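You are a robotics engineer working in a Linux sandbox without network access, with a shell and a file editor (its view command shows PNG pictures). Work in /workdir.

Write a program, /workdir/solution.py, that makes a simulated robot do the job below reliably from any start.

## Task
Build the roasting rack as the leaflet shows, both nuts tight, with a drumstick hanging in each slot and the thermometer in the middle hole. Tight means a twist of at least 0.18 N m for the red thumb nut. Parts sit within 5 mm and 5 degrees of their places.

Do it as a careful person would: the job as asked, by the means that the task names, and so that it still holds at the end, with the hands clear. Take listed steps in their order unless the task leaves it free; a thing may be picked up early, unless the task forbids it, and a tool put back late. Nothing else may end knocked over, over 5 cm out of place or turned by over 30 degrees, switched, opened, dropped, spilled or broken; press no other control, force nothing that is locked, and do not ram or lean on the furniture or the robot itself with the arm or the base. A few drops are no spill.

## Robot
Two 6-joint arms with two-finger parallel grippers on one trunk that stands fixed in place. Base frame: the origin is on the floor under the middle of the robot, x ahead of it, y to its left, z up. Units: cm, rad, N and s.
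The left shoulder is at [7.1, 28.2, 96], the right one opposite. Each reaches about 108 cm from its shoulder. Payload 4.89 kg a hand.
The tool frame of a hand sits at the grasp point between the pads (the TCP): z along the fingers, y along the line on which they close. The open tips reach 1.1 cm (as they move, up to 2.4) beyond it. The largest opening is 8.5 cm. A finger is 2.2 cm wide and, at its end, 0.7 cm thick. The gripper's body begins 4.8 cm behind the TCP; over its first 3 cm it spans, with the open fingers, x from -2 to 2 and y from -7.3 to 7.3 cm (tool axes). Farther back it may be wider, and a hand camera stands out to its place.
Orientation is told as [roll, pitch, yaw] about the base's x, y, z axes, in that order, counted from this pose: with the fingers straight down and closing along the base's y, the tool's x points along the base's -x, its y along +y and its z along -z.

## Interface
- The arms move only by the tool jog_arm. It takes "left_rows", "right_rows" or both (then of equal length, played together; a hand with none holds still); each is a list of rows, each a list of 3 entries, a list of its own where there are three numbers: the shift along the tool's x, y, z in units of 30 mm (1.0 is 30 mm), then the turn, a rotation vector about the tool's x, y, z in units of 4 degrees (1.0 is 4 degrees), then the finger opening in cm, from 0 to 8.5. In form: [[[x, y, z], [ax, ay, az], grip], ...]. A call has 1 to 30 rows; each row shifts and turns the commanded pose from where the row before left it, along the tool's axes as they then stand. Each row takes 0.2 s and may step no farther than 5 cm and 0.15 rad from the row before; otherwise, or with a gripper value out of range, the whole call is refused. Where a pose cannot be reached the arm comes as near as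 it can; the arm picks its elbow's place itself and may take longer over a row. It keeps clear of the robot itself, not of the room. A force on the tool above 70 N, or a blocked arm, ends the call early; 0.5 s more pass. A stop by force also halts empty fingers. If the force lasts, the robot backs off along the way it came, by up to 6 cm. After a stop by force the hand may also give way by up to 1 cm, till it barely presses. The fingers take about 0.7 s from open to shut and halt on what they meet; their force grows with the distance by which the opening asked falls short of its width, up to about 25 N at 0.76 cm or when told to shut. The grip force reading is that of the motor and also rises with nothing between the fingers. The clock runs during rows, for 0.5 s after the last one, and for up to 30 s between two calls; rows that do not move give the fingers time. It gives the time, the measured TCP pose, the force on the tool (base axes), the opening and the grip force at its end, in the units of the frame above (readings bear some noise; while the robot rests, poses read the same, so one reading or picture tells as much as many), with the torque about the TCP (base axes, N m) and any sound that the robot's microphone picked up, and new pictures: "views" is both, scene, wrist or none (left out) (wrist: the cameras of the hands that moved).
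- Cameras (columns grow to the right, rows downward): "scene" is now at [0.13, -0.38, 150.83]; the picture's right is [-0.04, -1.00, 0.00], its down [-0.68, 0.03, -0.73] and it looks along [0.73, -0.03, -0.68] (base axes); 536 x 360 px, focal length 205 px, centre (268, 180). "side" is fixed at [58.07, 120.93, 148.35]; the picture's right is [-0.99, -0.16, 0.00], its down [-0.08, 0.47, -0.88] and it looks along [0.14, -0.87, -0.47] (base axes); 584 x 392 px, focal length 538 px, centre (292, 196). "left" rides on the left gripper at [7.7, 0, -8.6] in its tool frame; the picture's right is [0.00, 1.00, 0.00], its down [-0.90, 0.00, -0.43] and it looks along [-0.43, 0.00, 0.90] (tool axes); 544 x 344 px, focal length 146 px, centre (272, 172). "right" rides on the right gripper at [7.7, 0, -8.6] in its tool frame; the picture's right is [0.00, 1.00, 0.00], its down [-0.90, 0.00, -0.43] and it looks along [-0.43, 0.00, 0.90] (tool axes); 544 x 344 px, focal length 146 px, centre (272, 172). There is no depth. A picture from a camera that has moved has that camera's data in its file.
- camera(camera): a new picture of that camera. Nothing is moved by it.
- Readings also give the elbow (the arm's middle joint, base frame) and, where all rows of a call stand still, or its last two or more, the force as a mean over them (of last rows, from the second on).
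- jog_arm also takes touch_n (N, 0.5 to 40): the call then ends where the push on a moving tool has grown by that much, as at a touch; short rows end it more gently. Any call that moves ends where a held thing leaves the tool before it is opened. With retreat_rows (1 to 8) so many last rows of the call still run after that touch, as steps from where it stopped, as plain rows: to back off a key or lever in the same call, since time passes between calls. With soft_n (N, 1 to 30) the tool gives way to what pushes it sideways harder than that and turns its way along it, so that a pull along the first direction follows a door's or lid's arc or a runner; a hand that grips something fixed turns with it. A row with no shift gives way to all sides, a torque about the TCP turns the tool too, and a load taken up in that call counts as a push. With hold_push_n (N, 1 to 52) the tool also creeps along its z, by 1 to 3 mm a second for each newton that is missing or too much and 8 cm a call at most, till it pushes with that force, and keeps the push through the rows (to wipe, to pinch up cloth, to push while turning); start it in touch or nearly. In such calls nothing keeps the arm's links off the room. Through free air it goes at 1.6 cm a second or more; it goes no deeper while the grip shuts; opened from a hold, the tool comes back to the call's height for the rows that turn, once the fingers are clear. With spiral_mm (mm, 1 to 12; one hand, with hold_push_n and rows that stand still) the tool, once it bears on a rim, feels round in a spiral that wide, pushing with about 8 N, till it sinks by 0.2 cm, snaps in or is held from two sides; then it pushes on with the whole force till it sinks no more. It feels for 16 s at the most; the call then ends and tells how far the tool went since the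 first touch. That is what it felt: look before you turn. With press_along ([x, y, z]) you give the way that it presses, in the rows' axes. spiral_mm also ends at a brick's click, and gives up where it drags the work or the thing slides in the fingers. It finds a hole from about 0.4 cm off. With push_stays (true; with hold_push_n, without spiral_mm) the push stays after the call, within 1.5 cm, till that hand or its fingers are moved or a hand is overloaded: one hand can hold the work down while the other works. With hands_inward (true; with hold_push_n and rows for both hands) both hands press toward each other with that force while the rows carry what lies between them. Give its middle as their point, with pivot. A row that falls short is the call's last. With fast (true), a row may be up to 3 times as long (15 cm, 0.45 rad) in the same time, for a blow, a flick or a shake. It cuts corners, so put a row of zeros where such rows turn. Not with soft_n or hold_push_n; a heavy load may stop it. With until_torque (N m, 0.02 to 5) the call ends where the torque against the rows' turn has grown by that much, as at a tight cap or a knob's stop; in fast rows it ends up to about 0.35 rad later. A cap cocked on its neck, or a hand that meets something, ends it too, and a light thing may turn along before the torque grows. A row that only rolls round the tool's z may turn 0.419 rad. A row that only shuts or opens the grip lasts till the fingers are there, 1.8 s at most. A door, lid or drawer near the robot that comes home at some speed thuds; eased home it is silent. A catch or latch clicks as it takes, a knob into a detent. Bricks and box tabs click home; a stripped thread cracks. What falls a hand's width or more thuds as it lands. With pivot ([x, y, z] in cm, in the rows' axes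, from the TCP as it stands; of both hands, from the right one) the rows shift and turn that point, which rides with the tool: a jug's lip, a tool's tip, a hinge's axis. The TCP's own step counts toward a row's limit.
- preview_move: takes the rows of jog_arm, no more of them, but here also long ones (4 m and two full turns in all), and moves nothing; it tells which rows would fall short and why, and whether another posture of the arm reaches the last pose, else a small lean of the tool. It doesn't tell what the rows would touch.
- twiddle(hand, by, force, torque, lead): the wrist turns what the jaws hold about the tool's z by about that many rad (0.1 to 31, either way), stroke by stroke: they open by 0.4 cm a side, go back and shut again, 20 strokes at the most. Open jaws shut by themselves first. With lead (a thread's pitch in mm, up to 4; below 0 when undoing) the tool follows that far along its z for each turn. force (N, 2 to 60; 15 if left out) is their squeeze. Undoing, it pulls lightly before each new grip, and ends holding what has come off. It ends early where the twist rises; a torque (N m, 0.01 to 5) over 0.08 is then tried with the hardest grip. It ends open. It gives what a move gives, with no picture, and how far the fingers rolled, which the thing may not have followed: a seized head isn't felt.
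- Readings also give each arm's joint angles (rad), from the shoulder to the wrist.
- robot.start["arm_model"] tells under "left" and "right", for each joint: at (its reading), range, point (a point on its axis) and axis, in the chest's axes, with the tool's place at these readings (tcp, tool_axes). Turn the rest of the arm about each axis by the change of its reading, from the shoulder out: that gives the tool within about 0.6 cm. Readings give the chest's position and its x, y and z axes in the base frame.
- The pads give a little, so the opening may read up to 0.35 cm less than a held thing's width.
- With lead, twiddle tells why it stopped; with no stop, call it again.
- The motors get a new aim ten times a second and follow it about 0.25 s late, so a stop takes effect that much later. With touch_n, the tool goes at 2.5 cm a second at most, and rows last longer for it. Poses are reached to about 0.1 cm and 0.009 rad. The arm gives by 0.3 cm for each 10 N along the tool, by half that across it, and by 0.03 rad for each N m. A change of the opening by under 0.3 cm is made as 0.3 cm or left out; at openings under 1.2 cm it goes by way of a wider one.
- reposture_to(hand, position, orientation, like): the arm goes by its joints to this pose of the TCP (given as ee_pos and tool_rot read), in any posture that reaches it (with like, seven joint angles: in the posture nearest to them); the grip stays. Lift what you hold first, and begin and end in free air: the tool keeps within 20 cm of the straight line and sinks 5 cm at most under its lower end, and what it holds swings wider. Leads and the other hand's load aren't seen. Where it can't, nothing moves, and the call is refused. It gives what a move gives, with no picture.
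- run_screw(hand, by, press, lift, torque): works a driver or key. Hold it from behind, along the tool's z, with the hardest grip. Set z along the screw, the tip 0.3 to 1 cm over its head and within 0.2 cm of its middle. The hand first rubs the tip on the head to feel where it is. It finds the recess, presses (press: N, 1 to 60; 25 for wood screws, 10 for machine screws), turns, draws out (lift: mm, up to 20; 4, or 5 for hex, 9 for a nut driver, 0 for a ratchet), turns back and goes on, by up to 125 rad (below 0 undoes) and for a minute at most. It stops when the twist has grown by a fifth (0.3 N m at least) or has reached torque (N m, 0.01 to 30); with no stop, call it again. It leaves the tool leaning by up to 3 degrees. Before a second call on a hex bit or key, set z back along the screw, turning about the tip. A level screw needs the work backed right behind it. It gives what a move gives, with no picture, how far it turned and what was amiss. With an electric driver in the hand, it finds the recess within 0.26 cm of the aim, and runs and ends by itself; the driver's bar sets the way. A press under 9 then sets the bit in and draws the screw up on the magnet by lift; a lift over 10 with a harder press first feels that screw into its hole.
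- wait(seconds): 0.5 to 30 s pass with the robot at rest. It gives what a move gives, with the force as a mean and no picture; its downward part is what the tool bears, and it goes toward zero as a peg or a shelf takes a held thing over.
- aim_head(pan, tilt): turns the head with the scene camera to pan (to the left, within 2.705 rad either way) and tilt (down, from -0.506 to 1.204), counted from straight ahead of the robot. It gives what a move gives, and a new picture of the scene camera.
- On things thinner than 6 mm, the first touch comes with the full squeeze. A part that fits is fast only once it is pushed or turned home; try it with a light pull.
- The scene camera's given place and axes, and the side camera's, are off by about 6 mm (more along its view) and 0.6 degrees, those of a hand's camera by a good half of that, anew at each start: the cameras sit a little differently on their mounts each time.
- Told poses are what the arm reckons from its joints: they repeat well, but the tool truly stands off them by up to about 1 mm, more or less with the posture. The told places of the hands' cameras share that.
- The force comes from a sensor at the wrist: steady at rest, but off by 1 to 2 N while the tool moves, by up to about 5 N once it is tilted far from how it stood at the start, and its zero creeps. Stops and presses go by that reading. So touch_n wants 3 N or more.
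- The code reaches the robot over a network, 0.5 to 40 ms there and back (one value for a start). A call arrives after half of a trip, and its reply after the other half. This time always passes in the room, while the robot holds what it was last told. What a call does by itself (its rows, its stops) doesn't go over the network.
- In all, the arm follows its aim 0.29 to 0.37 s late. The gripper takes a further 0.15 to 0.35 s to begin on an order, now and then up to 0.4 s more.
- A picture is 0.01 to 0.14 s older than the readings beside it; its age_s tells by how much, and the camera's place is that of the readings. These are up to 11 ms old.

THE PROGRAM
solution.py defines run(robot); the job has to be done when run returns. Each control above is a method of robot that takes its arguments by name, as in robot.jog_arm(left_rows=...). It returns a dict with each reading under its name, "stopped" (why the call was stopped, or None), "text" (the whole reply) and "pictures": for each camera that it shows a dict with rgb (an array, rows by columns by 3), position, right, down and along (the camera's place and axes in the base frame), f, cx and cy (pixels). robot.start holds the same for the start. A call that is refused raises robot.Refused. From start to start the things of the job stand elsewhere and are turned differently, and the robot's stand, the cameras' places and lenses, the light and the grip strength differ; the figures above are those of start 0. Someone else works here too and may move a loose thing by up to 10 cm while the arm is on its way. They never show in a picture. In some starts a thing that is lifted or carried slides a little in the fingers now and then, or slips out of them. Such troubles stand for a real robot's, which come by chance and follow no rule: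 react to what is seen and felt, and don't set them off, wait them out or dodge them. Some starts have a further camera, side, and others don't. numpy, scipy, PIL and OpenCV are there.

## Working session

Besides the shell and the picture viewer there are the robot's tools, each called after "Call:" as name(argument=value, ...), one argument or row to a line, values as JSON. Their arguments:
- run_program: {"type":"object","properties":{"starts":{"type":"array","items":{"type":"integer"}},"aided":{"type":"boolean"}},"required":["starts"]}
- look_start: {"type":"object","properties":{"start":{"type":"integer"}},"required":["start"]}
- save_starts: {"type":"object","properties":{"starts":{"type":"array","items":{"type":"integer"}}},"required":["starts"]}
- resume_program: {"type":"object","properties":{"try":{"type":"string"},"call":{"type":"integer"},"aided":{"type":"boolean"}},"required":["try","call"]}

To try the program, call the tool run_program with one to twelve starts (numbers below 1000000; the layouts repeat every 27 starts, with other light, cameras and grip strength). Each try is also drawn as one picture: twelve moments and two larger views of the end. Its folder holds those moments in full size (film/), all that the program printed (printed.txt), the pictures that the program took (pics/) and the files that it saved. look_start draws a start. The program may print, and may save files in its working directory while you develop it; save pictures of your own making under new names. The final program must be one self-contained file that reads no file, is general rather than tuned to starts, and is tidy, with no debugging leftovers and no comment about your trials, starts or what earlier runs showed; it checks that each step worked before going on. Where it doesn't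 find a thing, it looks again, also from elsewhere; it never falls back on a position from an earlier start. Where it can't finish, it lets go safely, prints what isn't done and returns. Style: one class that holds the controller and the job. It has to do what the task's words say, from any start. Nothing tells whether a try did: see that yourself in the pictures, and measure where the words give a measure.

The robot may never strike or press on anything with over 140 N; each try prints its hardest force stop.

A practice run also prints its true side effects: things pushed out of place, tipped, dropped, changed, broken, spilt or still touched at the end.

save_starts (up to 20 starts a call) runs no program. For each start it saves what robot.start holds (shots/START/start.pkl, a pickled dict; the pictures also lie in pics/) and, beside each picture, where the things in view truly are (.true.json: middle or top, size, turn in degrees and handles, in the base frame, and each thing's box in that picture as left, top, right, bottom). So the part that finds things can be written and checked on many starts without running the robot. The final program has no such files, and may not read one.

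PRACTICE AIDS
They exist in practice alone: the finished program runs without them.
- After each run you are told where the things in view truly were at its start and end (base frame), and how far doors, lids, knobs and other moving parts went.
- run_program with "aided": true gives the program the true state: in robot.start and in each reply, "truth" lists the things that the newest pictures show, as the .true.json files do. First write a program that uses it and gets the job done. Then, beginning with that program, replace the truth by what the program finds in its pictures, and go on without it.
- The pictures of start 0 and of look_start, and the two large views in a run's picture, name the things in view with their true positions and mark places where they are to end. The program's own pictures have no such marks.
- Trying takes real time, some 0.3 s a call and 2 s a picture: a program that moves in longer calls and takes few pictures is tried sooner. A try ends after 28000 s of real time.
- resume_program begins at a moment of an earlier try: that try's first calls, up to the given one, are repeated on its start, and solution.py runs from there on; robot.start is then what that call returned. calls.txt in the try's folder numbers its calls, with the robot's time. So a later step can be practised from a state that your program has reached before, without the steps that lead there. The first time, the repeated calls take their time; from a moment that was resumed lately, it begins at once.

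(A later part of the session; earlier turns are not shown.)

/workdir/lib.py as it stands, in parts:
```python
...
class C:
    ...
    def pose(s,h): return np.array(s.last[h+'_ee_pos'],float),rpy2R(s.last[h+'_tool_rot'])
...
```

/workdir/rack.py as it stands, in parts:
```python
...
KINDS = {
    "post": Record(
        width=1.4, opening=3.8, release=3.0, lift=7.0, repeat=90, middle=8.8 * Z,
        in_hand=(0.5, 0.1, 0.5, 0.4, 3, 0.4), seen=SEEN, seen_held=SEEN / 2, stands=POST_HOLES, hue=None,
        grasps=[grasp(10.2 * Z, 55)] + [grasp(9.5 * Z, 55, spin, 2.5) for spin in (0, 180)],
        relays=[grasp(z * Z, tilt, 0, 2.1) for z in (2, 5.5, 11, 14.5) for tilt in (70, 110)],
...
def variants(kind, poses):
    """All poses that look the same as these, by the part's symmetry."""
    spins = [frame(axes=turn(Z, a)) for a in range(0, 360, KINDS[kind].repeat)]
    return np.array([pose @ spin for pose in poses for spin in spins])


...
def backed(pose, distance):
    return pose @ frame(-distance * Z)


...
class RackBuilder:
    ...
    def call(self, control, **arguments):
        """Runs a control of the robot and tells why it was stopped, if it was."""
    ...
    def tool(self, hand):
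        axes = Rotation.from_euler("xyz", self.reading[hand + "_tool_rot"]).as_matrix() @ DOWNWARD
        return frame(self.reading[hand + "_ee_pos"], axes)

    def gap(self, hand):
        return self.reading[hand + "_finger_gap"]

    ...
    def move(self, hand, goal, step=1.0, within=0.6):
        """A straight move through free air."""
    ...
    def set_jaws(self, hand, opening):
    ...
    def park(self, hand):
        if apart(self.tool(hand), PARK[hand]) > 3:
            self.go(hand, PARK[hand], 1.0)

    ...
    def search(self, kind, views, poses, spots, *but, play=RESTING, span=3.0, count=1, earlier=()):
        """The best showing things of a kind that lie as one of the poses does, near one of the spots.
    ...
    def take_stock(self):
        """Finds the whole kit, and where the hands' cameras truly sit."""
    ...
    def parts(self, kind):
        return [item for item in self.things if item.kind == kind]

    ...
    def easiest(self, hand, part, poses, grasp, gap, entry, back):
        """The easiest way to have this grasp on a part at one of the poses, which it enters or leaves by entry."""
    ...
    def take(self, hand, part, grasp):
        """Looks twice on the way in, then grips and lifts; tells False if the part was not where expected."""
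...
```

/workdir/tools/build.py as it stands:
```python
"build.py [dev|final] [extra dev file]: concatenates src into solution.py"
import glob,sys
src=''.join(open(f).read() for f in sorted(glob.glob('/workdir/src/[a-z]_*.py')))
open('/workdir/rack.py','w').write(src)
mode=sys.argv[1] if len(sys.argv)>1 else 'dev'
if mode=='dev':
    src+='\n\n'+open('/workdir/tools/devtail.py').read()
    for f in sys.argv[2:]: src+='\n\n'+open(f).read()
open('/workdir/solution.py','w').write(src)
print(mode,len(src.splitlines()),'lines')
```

Call:
run_program(
  starts=[146,145,162,164,166,168,175,177],
  aided=true,
)

```text
start 146: the program ran to its end; ended at 1349 s after 663 calls; force stops 0; side effects: none; picture: runs/038_start146/film.png
truly, at the start (base frame, cm): rack post middle [70.5, 34.5, 84.6], turned -90.0 degrees; rack post middle [70.5, 27.5, 84.6], turned -90.0 degrees; slotted rail middle [97.1, -4.0, 77.0], turned -90.0 degrees; spiced drumstick middle [87.0, 36.0, 77.9], turned -90.0 degrees; spiced drumstick middle [87.0, 29.4, 77.9], turned -90.0 degrees; spiced drumstick middle [87.0, 22.8, 77.9], turned -90.0 degrees; spiced drumstick middle [87.0, -30.8, 77.9], turned -90.0 degrees; spiced drumstick middle [87.0, -37.4, 77.9], turned -90.0 degrees; spiced drumstick middle [87.0, -44.0, 77.9], turned -90.0 degrees; oven thermometer middle [70.5, -42.5, 80.1], turned -90.0 degrees; red thumb nut middle [69.3, -1.2, 76.2], turned 55.0 degrees; red thumb nut middle [71.8, -16.1, 76.2], turned 15.0 degrees; ribbed meat tray middle [87.0, -37.4, 76.3], turned -90.0 degrees; ribbed meat tray middle [87.0, 29.4, 76.3], turned -90.0 degrees
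truly, at the end (base frame, cm): rack post middle [84.3, -22.5, 84.6], turned -91.0 degrees; rack post middle [84.2, 14.7, 84.6], turned -92.0 degrees; slotted rail middle [84.2, -4.1, 92.5], turned -90.0 degrees; spiced drumstick middle [83.2, 4.5, 87.8], turned -111.0 degrees; spiced drumstick middle [83.2, -1.1, 87.8], turned -75.0 degrees; spiced drumstick middle [83.2, 10.1, 87.8], turned -88.0 degrees; spiced drumstick middle [83.1, -18.2, 87.8], turned -69.0 degrees; spiced drumstick middle [83.2, -7.0, 87.8], turned -76.0 degrees; spiced drumstick middle [83.2, -12.5, 87.8], turned -27.0 degrees; oven thermometer middle [85.9, -4.1, 89.9], turned -90.0 degrees; red thumb nut middle [84.1, 14.7, 93.5], turned 4.0 degrees; red thumb nut middle [84.3, -22.5, 93.5], turned -5.0 degrees
The rack is built.
real 1745 s, robot 1349 s, views 134

start 145: the program ran to its end; ended at 1068 s after 407 calls; force stops 0; side effects: leg is still touched; picture: runs/038_start145/film.png
truly, at the start (base frame, cm): rack post middle [70.5, 34.5, 84.6], turned -90.0 degrees; rack post middle [70.5, 27.5, 84.6], turned -90.0 degrees; slotted rail middle [97.1, -4.0, 77.0], turned -90.0 degrees; spiced drumstick middle [87.0, 36.0, 77.9], turned -90.0 degrees; spiced drumstick middle [87.0, 29.4, 77.9], turned -90.0 degrees; spiced drumstick middle [87.0, 22.8, 77.9], turned -90.0 degrees; spiced drumstick middle [87.0, -30.8, 77.9], turned -90.0 degrees; spiced drumstick middle [87.0, -37.4, 77.9], turned -90.0 degrees; spiced drumstick middle [87.0, -44.0, 77.9], turned -90.0 degrees; oven thermometer middle [70.5, -42.5, 80.1], turned -90.0 degrees; red thumb nut middle [71.6, -17.9, 76.2], turned 178.0 degrees; red thumb nut middle [72.7, -47.3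, 76.2], turned 89.0 degrees; ribbed meat tray middle [87.0, -37.4, 76.3], turned -90.0 degrees; white prep board middle [83.0, -4.0, 78.4], turned -90.0 degrees; drip pan middle [84.5, -4.0, 77.2], turned -90.0 degrees
truly, at the end (base frame, cm): rack post middle [84.1, 14.6, 84.6], turned -92.0 degrees; rack post middle [84.2, -22.6, 84.6], turned -92.0 degrees; slotted rail middle [83.9, -3.8, 92.5], turned -89.0 degrees; spiced drumstick middle [87.0, 36.0, 77.9], turned -90.0 degrees; spiced drumstick middle [87.0, 29.4, 77.9], turned -90.0 degrees; spiced drumstick middle [87.0, 22.8, 77.9], turned -90.0 degrees; spiced drumstick middle [87.0, -30.8, 77.9], turned -90.0 degrees; spiced drumstick middle [57.6, -45.1, 112.1], turned -94.0 degrees; spiced drumstick middle [87.0, -44.0, 77.9], turned -90.0 degrees; oven thermometer middle [70.5, -42.5, 80.1], turned -90.0 degrees; red thumb nut middle [84.1, 14.6, 93.5], turned 100.0 degrees; red thumb nut middle [84.2, -22.6, 93.5], turned 65.0 degrees
Trouble with the drumstick in slot 3: the drumstick 1 slipped out of the fingers.
Stopped, as the drumstick 1 was not found again. Not done: the drumstick in slot 3, the drumstick in slot 2, the drumstick in slot 1, the drumstick in slot 4, the drumstick in slot 5, the drumstick in slot 6, the thermometer.
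real 1695 s, robot 1068 s, views 94

start 162: the program ran to its end; ended at 1340 s after 669 calls; force stops 0; side effects: none; picture: runs/038_start162/film.png
truly, at the start (base frame, cm): rack post middle [70.5, 39.5, 84.6], turned -90.0 degrees; rack post middle [70.5, 32.5, 84.6], turned -90.0 degrees; slotted rail middle [97.0, 1.0, 77.0], turned -90.0 degrees; spiced drumstick middle [87.0, 41.0, 77.9], turned -90.0 degrees; spiced drumstick middle [87.0, 34.4, 77.9], turned -90.0 degrees; spiced drumstick middle [87.0, 27.8, 77.9], turned -90.0 degrees; spiced drumstick middle [87.0, -25.8, 77.9], turned -90.0 degrees; spiced drumstick middle [87.0, -32.4, 77.9], turned -90.0 degrees; spiced drumstick middle [87.0, -39.0, 77.9], turned -90.0 degrees; oven thermometer middle [70.5, -37.5, 80.1], turned -90.0 degrees; red thumb nut middle [66.9, 0.5, 76.2], turned -21.0 degrees; red thumb nut middle [68.0, -14.7, 76.2], turned -77.0 degrees; right grocery cupboard drawer middle [18.8, 83.7, 78.3], slid to 0.0 (shut 0.0, open 36.0)
truly, at the end (base frame, cm): rack post middle [84.2, 19.6, 84.6], turned -92.0 degrees; rack post middle [84.1, -17.6, 84.6], turned -92.0 degrees; slotted rail middle [83.9, 1.1, 92.5], turned -90.0 degrees; spiced drumstick middle [83.0, 9.7, 87.8], turned -123.0 degrees; spiced drumstick middle [82.8, 4.1, 87.8], turned -75.0 degrees; spiced drumstick middle [82.9, 15.3, 87.8], turned -88.0 degrees; spiced drumstick middle [82.9, -13.2, 87.8], turned -70.0 degrees; spiced drumstick middle [82.8, -1.8, 87.8], turned -75.0 degrees; spiced drumstick middle [82.9, -7.4, 87.8], turned -29.0 degrees; oven thermometer middle [85.5, 1.1, 89.9], turned -90.0 degrees; red thumb nut middle [84.2, 19.6, 93.5], turned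 -46.0 degrees; red thumb nut middle [84.1, -17.6, 93.5], turned -96.0 degrees
truly, parts that move: right grocery cupboard drawer slides from 0 (shut) to 360 (open) mm: 0 at the start, 0 to 0 on the way, 0 at the end
The rack is built.
real 1788 s, robot 1340 s, views 140

start 164: the program ran to its end; ended at 1449 s after 691 calls; force stops 0; side effects: none; picture: runs/038_start164/film.png
truly, at the start (base frame, cm): rack post middle [70.5, 39.5, 84.6], turned -90.0 degrees; rack post middle [70.5, 32.5, 84.6], turned -90.0 degrees; slotted rail middle [97.0, 1.0, 77.0], turned -90.0 degrees; spiced drumstick middle [87.0, 41.0, 77.9], turned -90.0 degrees; spiced drumstick middle [87.0, 34.4, 77.9], turned -90.0 degrees; spiced drumstick middle [87.0, 27.8, 77.9], turned -90.0 degrees; spiced drumstick middle [87.0, -25.8, 77.9], turned -90.0 degrees; spiced drumstick middle [87.0, -32.4, 77.9], turned -90.0 degrees; spiced drumstick middle [87.0, -39.0, 77.9], turned -90.0 degrees; oven thermometer middle [70.5, -37.5, 80.1], turned -90.0 degrees; red thumb nut middle [67.8, -31.0, 76.2], turned -41.0 degrees; red thumb nut middle [70.2, -5.4, 76.2], turned 131.0 degrees; white prep board middle [83.0, 1.0, 78.4], turned -90.0 degrees; drip pan middle [84.5, 1.0, 77.2], turned -90.0 degrees; ribbed meat tray middle [87.0, -32.4, 76.3], turned -90.0 degrees
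truly, at the end (base frame, cm): rack post middle [84.2, 19.5, 84.6], turned -92.0 degrees; rack post middle [84.0, -17.7, 84.6], turned -92.0 degrees; slotted rail middle [83.8, 1.0, 92.5], turned -90.0 degrees; spiced drumstick middle [82.8, 9.6, 87.8], turned -102.0 degrees; spiced drumstick middle [82.8, 3.9, 87.8], turned -76.0 degrees; spiced drumstick middle [82.9, 15.2, 87.8], turned -72.0 degrees; spiced drumstick middle [82.8, -13.1, 87.8], turned -62.0 degrees; spiced drumstick middle [82.9, -1.9, 87.8], turned -76.0 degrees; spiced drumstick middle [82.9, -7.4, 87.8], turned -45.0 degrees; oven thermometer middle [85.5, 0.9, 89.9], turned -91.0 degrees; red thumb nut middle [84.0, -17.6, 93.5], turned -70.0 degrees; red thumb nut middle [84.1, 19.5, 93.5], turned 107.0 degrees
The rack is built.
real 1913 s, robot 1449 s, views 137

start 166: the program ran to its end; ended at 1371 s after 680 calls; force stops 0; side effects: none; picture: runs/038_start166/film.png
truly, at the start (base frame, cm): rack post middle [70.5, 49.5, 84.6], turned -90.0 degrees; rack post middle [70.5, 42.5, 84.6], turned -90.0 degrees; slotted rail middle [97.0, 11.0, 77.0], turned -90.0 degrees; spiced drumstick middle [87.0, 51.0, 77.9], turned -90.0 degrees; spiced drumstick middle [87.0, 44.4, 77.9], turned -90.0 degrees; spiced drumstick middle [87.0, 37.8, 77.9], turned -90.0 degrees; spiced drumstick middle [87.0, -15.8, 77.9], turned -90.0 degrees; spiced drumstick middle [87.0, -22.4, 77.9], turned -90.0 degrees; spiced drumstick middle [87.0, -29.0, 77.9], turned -90.0 degrees; oven thermometer middle [70.5, -27.5, 80.1], turned -90.0 degrees; red thumb nut middle [65.7, 15.4, 76.2], turned 42.0 degrees; red thumb nut middle [67.6, 9.8, 76.2], turned -158.0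 degrees; ribbed meat tray middle [87.0, -22.4, 76.3], turned -90.0 degrees; right grocery cupboard drawer middle [18.8, 93.7, 78.3], slid to 0.0 (shut 0.0, open 36.0); white prep board middle [83.0, 11.0, 78.4], turned -90.0 degrees; drip pan middle [84.5, 11.0, 77.2], turned -90.0 degrees
truly, at the end (base frame, cm): rack post middle [84.2, 29.7, 84.6], turned -92.0 degrees; rack post middle [84.2, -7.5, 84.6], turned -92.0 degrees; slotted rail middle [84.0, 11.2, 92.5], turned -90.0 degrees; spiced drumstick middle [83.0, 19.8, 87.8], turned -122.0 degrees; spiced drumstick middle [83.0, 14.1, 87.8], turned -80.0 degrees; spiced drumstick middle [83.0, 25.4, 87.8], turned -69.0 degrees; spiced drumstick middle [83.0, -3.0, 87.8], turned -71.0 degrees; spiced drumstick middle [82.9, 8.3, 87.8], turned -73.0 degrees; spiced drumstick middle [83.0, 2.7, 87.8], turned -39.0 degrees; oven thermometer middle [85.8, 11.2, 89.9], turned -89.0 degrees; red thumb nut middle [84.1, 29.7, 93.5], turned 24.0 degrees; red thumb nut middle [84.2, -7.5, 93.5], turned 174.0 degrees
truly, parts that move: right grocery cupboard drawer slides from 0 (shut) to 360 (open) mm: 0 at the start, 0 to 0 on the way, 0 at the end
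Trouble with the drumstick in slot 6: the drumstick 2 did not go into its slot.
The rack is built.
real 1826 s, robot 1371 s, views 146

start 168: the program ran to its end; ended at 1488 s after 727 calls; force stops 0; side effects: none; picture: runs/038_start168/film.png
truly, at the start (base frame, cm): rack post middle [70.5, 49.5, 84.6], turned -90.0 degrees; rack post middle [70.5, 42.5, 84.6], turned -90.0 degrees; slotted rail middle [97.0, 11.0, 77.0], turned -90.0 degrees; spiced drumstick middle [87.0, 51.0, 77.9], turned -90.0 degrees; spiced drumstick middle [87.0, 44.4, 77.9], turned -90.0 degrees; spiced drumstick middle [87.0, 37.8, 77.9], turned -90.0 degrees; spiced drumstick middle [87.0, -15.8, 77.9], turned -90.0 degrees; spiced drumstick middle [87.0, -22.4, 77.9], turned -90.0 degrees; spiced drumstick middle [87.0, -29.0, 77.9], turned -90.0 degrees; oven thermometer middle [70.5, -27.5, 80.1], turned -90.0 degrees; red thumb nut middle [72.9, 2.6, 76.2], turned -148.0 degrees; red thumb nut middle [99.2, -12.8, 76.2], turned -171.0 degrees; ribbed meat tray middle [87.0, -22.4, 76.3], turned -90.0 degrees; white prep board middle [83.0, 11.0, 78.4], turned -90.0 degrees; drip pan middle [84.5, 11.0, 77.2], turned -90.0 degrees; ribbed meat tray middle [87.0, 44.4, 76.3], turned -90.0 degrees
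truly, at the end (base frame, cm): rack post middle [84.1, 29.6, 84.6], turned -92.0 degrees; rack post middle [84.1, -7.6, 84.6], turned -91.0 degrees; slotted rail middle [83.9, 11.0, 92.5], turned -90.0 degrees; spiced drumstick middle [82.9, 19.4, 87.8], turned -100.0 degrees; spiced drumstick middle [82.9, 13.7, 87.8], turned -75.0 degrees; spiced drumstick middle [82.9, 25.1, 87.8], turned -66.0 degrees; spiced drumstick middle [83.0, -3.2, 87.8], turned -64.0 degrees; spiced drumstick middle [82.9, 8.0, 87.8], turned -73.0 degrees; spiced drumstick middle [83.0, 2.5, 87.8], turned -55.0 degrees; oven thermometer middle [85.8, 11.1, 89.9], turned -92.0 degrees; red thumb nut middle [84.1, -7.6, 93.5], turned -169.0 degrees; red thumb nut middle [84.0, 29.6, 93.5], turned 171.0 degrees
The rack is built.
real 1969 s, robot 1488 s, views 152

start 175: the program ran to its end; ended at 1350 s after 655 calls; force stops 0; side effects: none; picture: runs/038_start175/film.png
truly, at the start (base frame, cm): rack post middle [70.5, 39.5, 84.6], turned -90.0 degrees; rack post middle [70.5, 32.5, 84.6], turned -90.0 degrees; slotted rail middle [97.0, 1.0, 77.0], turned -90.0 degrees; spiced drumstick middle [87.0, 41.0, 77.9], turned -90.0 degrees; spiced drumstick middle [87.0, 34.4, 77.9], turned -90.0 degrees; spiced drumstick middle [87.0, 27.8, 77.9], turned -90.0 degrees; spiced drumstick middle [87.0, -25.8, 77.9], turned -90.0 degrees; spiced drumstick middle [87.0, -32.4, 77.9], turned -90.0 degrees; spiced drumstick middle [87.0, -39.0, 77.9], turned -90.0 degrees; oven thermometer middle [70.5, -37.5, 80.1], turned -90.0 degrees; red thumb nut middle [68.1, -3.4, 76.2], turned 159.0 degrees; red thumb nut middle [73.2, -16.7, 76.2], turned 161.0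 degrees; ribbed meat tray middle [87.0, -32.4, 76.3], turned -90.0 degrees; white prep board middle [83.0, 1.0, 78.4], turned -90.0 degrees; drip pan middle [84.5, 1.0, 77.2], turned -90.0 degrees; ribbed meat tray middle [87.0, 34.4, 76.3], turned -90.0 degrees
truly, at the end (base frame, cm): rack post middle [84.3, 19.6, 84.6], turned -92.0 degrees; rack post middle [84.2, -17.6, 84.6], turned -92.0 degrees; slotted rail middle [84.1, 0.9, 92.5], turned -90.0 degrees; spiced drumstick middle [83.0, 9.4, 87.8], turned -103.0 degrees; spiced drumstick middle [82.9, 3.7, 87.8], turned -74.0 degrees; spiced drumstick middle [83.0, 15.0, 87.8], turned -67.0 degrees; spiced drumstick middle [83.2, -13.2, 87.8], turned -60.0 degrees; spiced drumstick middle [83.1, -2.1, 87.8], turned -74.0 degrees; spiced drumstick middle [83.2, -7.6, 87.8], turned -39.0 degrees; oven thermometer middle [85.7, 0.8, 89.9], turned -89.0 degrees; red thumb nut middle [84.2, 19.6, 93.5], turned 142.0 degrees; red thumb nut middle [84.2, -17.6, 93.5], turned 142.0 degrees
The rack is built.
real 1778 s, robot 1350 s, views 138

start 177: the program ran to its end; ended at 1442 s after 712 calls; force stops 0; side effects: none; picture: runs/038_start177/film.png
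truly, at the start (base frame, cm): rack post middle [70.5, 44.5, 84.6], turned -90.0 degrees; rack post middle [70.5, 37.5, 84.6], turned -90.0 degrees; slotted rail middle [97.0, 6.0, 77.0], turned -90.0 degrees; spiced drumstick middle [87.0, 46.0, 77.9], turned -90.0 degrees; spiced drumstick middle [87.0, 39.4, 77.9], turned -90.0 degrees; spiced drumstick middle [87.0, 32.8, 77.9], turned -90.0 degrees; spiced drumstick middle [87.0, -20.8, 77.9], turned -90.0 degrees; spiced drumstick middle [87.0, -27.4, 77.9], turned -90.0 degrees; spiced drumstick middle [87.0, -34.0, 77.9], turned -90.0 degrees; oven thermometer middle [70.5, -32.5, 80.1], turned -90.0 degrees; red thumb nut middle [70.3, -2.2, 76.2], turned 144.0 degrees; red thumb nut middle [70.5, -9.1, 76.2], turned 31.0 degrees; ribbed meat tray middle [87.0, -27.4, 76.3], turned -90.0 degrees
truly, at the end (base frame, cm): rack post middle [84.2, 24.7, 84.6], turned -91.0 degrees; rack post middle [84.1, -12.6, 84.6], turned -91.0 degrees; slotted rail middle [83.9, 6.0, 92.5], turned -90.0 degrees; spiced drumstick middle [83.0, 14.6, 87.8], turned -112.0 degrees; spiced drumstick middle [83.0, 8.7, 87.8], turned -82.0 degrees; spiced drumstick middle [83.0, 20.2, 87.8], turned -71.0 degrees; spiced drumstick middle [83.0, -8.1, 87.8], turned -64.0 degrees; spiced drumstick middle [83.0, 3.0, 87.8], turned -78.0 degrees; spiced drumstick middle [83.0, -2.4, 87.8], turned -37.0 degrees; oven thermometer middle [85.6, 6.0, 90.0], turned -91.0 degrees; red thumb nut middle [84.1, 24.7, 93.5], turned 134.0 degrees; red thumb nut middle [84.1, -12.6, 93.5], turned 13.0 degrees
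The rack is built.
real 1961 s, robot 1442 s, views 158
```

```bash
cd /workdir && grep -n -A22 "install the drumstick in slot 3" runs/038_start145/dev.txt | cut -c1-180; python - <<'E'
import glob,re
for f in sorted(glob.glob('/workdir/runs/038*/dev.txt')):
    out=[]
    for l in open(f):
        if 'close_on' in l and 'drum' in l: out.append('|'+l.split()[3][0])
        m=re.search(r'jaws ([\d.]+) gap ([\d.]+)/([\d.]+)',l)
        if m and float(m.group(1))<4.12 : out.append('%s>%s/%s'%m.groups())
    print(f.split('/')[-2],' '.join(out))
E
```

```text
154: 803.9 #284 install the drumstick in slot 3
155- 805.1   #285 take right drumstick 1
156- 814.9     M39 drumstick 1 sup 0.50 at [ 87.12 -37.4   78.02] lean 90.1/90 E[ 0.12 -0.    0.12] mv 0.04
157- 817.7     M40 drumstick 1 sup 0.50 at [ 87.07 -37.42  78.03] lean 90.1/90 E[ 0.07 -0.02  0.13] mv 0.05
158- 818.6     #292 feel right
159- 820.5       -> False short [0.02 0.03 0.02] p [85.06, -37.44, 78.86] F [0.4, -1.0, 0.0] T [0.14, 0.07, -0.03] gap 5.47/0.0
160- 820.5     #293 close_on right drumstick 1
161- 827.8       jaws 4.01 gap 4.08/2.4
162- 832.6       jaws 4.27 gap 4.28/0.1
163- 835.1       jaws 3.95 gap 4.08/2.5
164- 839.7       jaws 4.22 gap 4.25/0.0
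165- 842.2       jaws 3.90 gap 4.01/6.2
166- 846.5       jaws 4.27 gap 4.28/0.1
167- 846.5       #316 jog_arm STOP stopped in row 1 (right hand): the held thing left the tool; the commanded pose is now the measured one
168- 848.4       #317 jog_arm STOP stopped in row 1 (right hand): the held thing left the tool; the commanded pose is now the measured one
169- 849.9       jaws 3.95 gap 4.01/1.1
170- 849.9       -> p [85.07, -37.44, 78.83] F [0.6, -0.9, -0.1] T [0.12, 0.1, -0.01] gap 4.01/1.1
171- 851.8     !!! the drumstick 1 slipped out of the fingers
172- 851.8   #319 find_again drumstick 1
173- 883.1     search drumstick 3.7s 0
174- 883.1     F42 fallen drumstick 41.3s 0
175- 946.5     search drumstick 6.7s 0
176- 946.5     F44 fallen drumstick 62.9s 0
038_start145 |r 4.01>4.08/2.4 3.95>4.08/2.5 3.90>4.01/6.2 3.95>4.01/1.1
038_start146 |r 4.01>4.08/1.3 3.94>4.05/4.0 |r 4.01>4.16/4.3 |r 4.01>4.08/18.5 4.11>4.21/3.8 |l 4.01>4.08/1.6 3.94>4.08/2.7 3.89>4.05/5.1 |l 4.01>4.16/5.9 |l 4.01>4.16/4.3
038_start162 |r 4.01>4.12/1.7 3.94>4.09/2.3 3.88>4.09/4.3 |r 4.01>4.2/3.8 |r 4.01>4.2/2.6 3.96>4.17/4.1 |l 4.01>4.12/2.4 3.95>4.09/2.4 3.90>4.09/3.7 |l 4.01>4.2/4.7 |l 4.01>4.2/4.1
038_start164 |r 4.01>4.09/3.3 |r 4.01>4.19/5.1 |r 4.01>4.19/4.0 |l 4.01>4.12/2.0 3.94>4.09/2.9 3.90>4.03/5.0 |l 4.01>4.19/3.3 |l 4.01>4.19/3.6
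038_start166 |r 4.01>4.12/1.7 3.94>4.08/2.5 3.89>4.08/4.3 |r 4.01>4.2/3.6 |r 4.01>4.16/4.2 |l 4.01>4.08/2.4 3.95>4.08/2.7 3.90>4.04/4.7 |l 4.01>4.2/4.7 |l 4.01>4.2/4.3
038_start168 |r 4.01>4.07/1.5 3.94>3.99/10.0 4.04>4.12/1.5 3.97>4.07/3.4 |r 4.01>4.2/4.3 |r 4.01>4.16/5.5 |l 4.01>4.12/2.1 3.94>4.07/3.7 |l 4.01>4.2/4.8 |l 4.01>4.16/6.7 4.08>4.2/3.4
038_start175 |r 4.01>4.07/2.2 3.95>4.07/2.0 3.88>4.0/4.8 |r 4.01>4.16/4.8 |r 4.01>4.16/3.7 |l 4.01>4.07/2.1 3.94>4.07/3.3 |l 4.01>4.16/4.5 |l 4.01>4.2/3.8
038_start177 |r 4.01>4.1/4.3 |r 4.01>4.22/4.1 |r 4.01>4.14/5.2 |l 4.01>4.07/2.6 3.96>4.07/3.2 3.92>4.07/3.1 3.89>3.99/4.1 |l 4.01>4.14/4.3 |l 4.01>4.14/4.4
```

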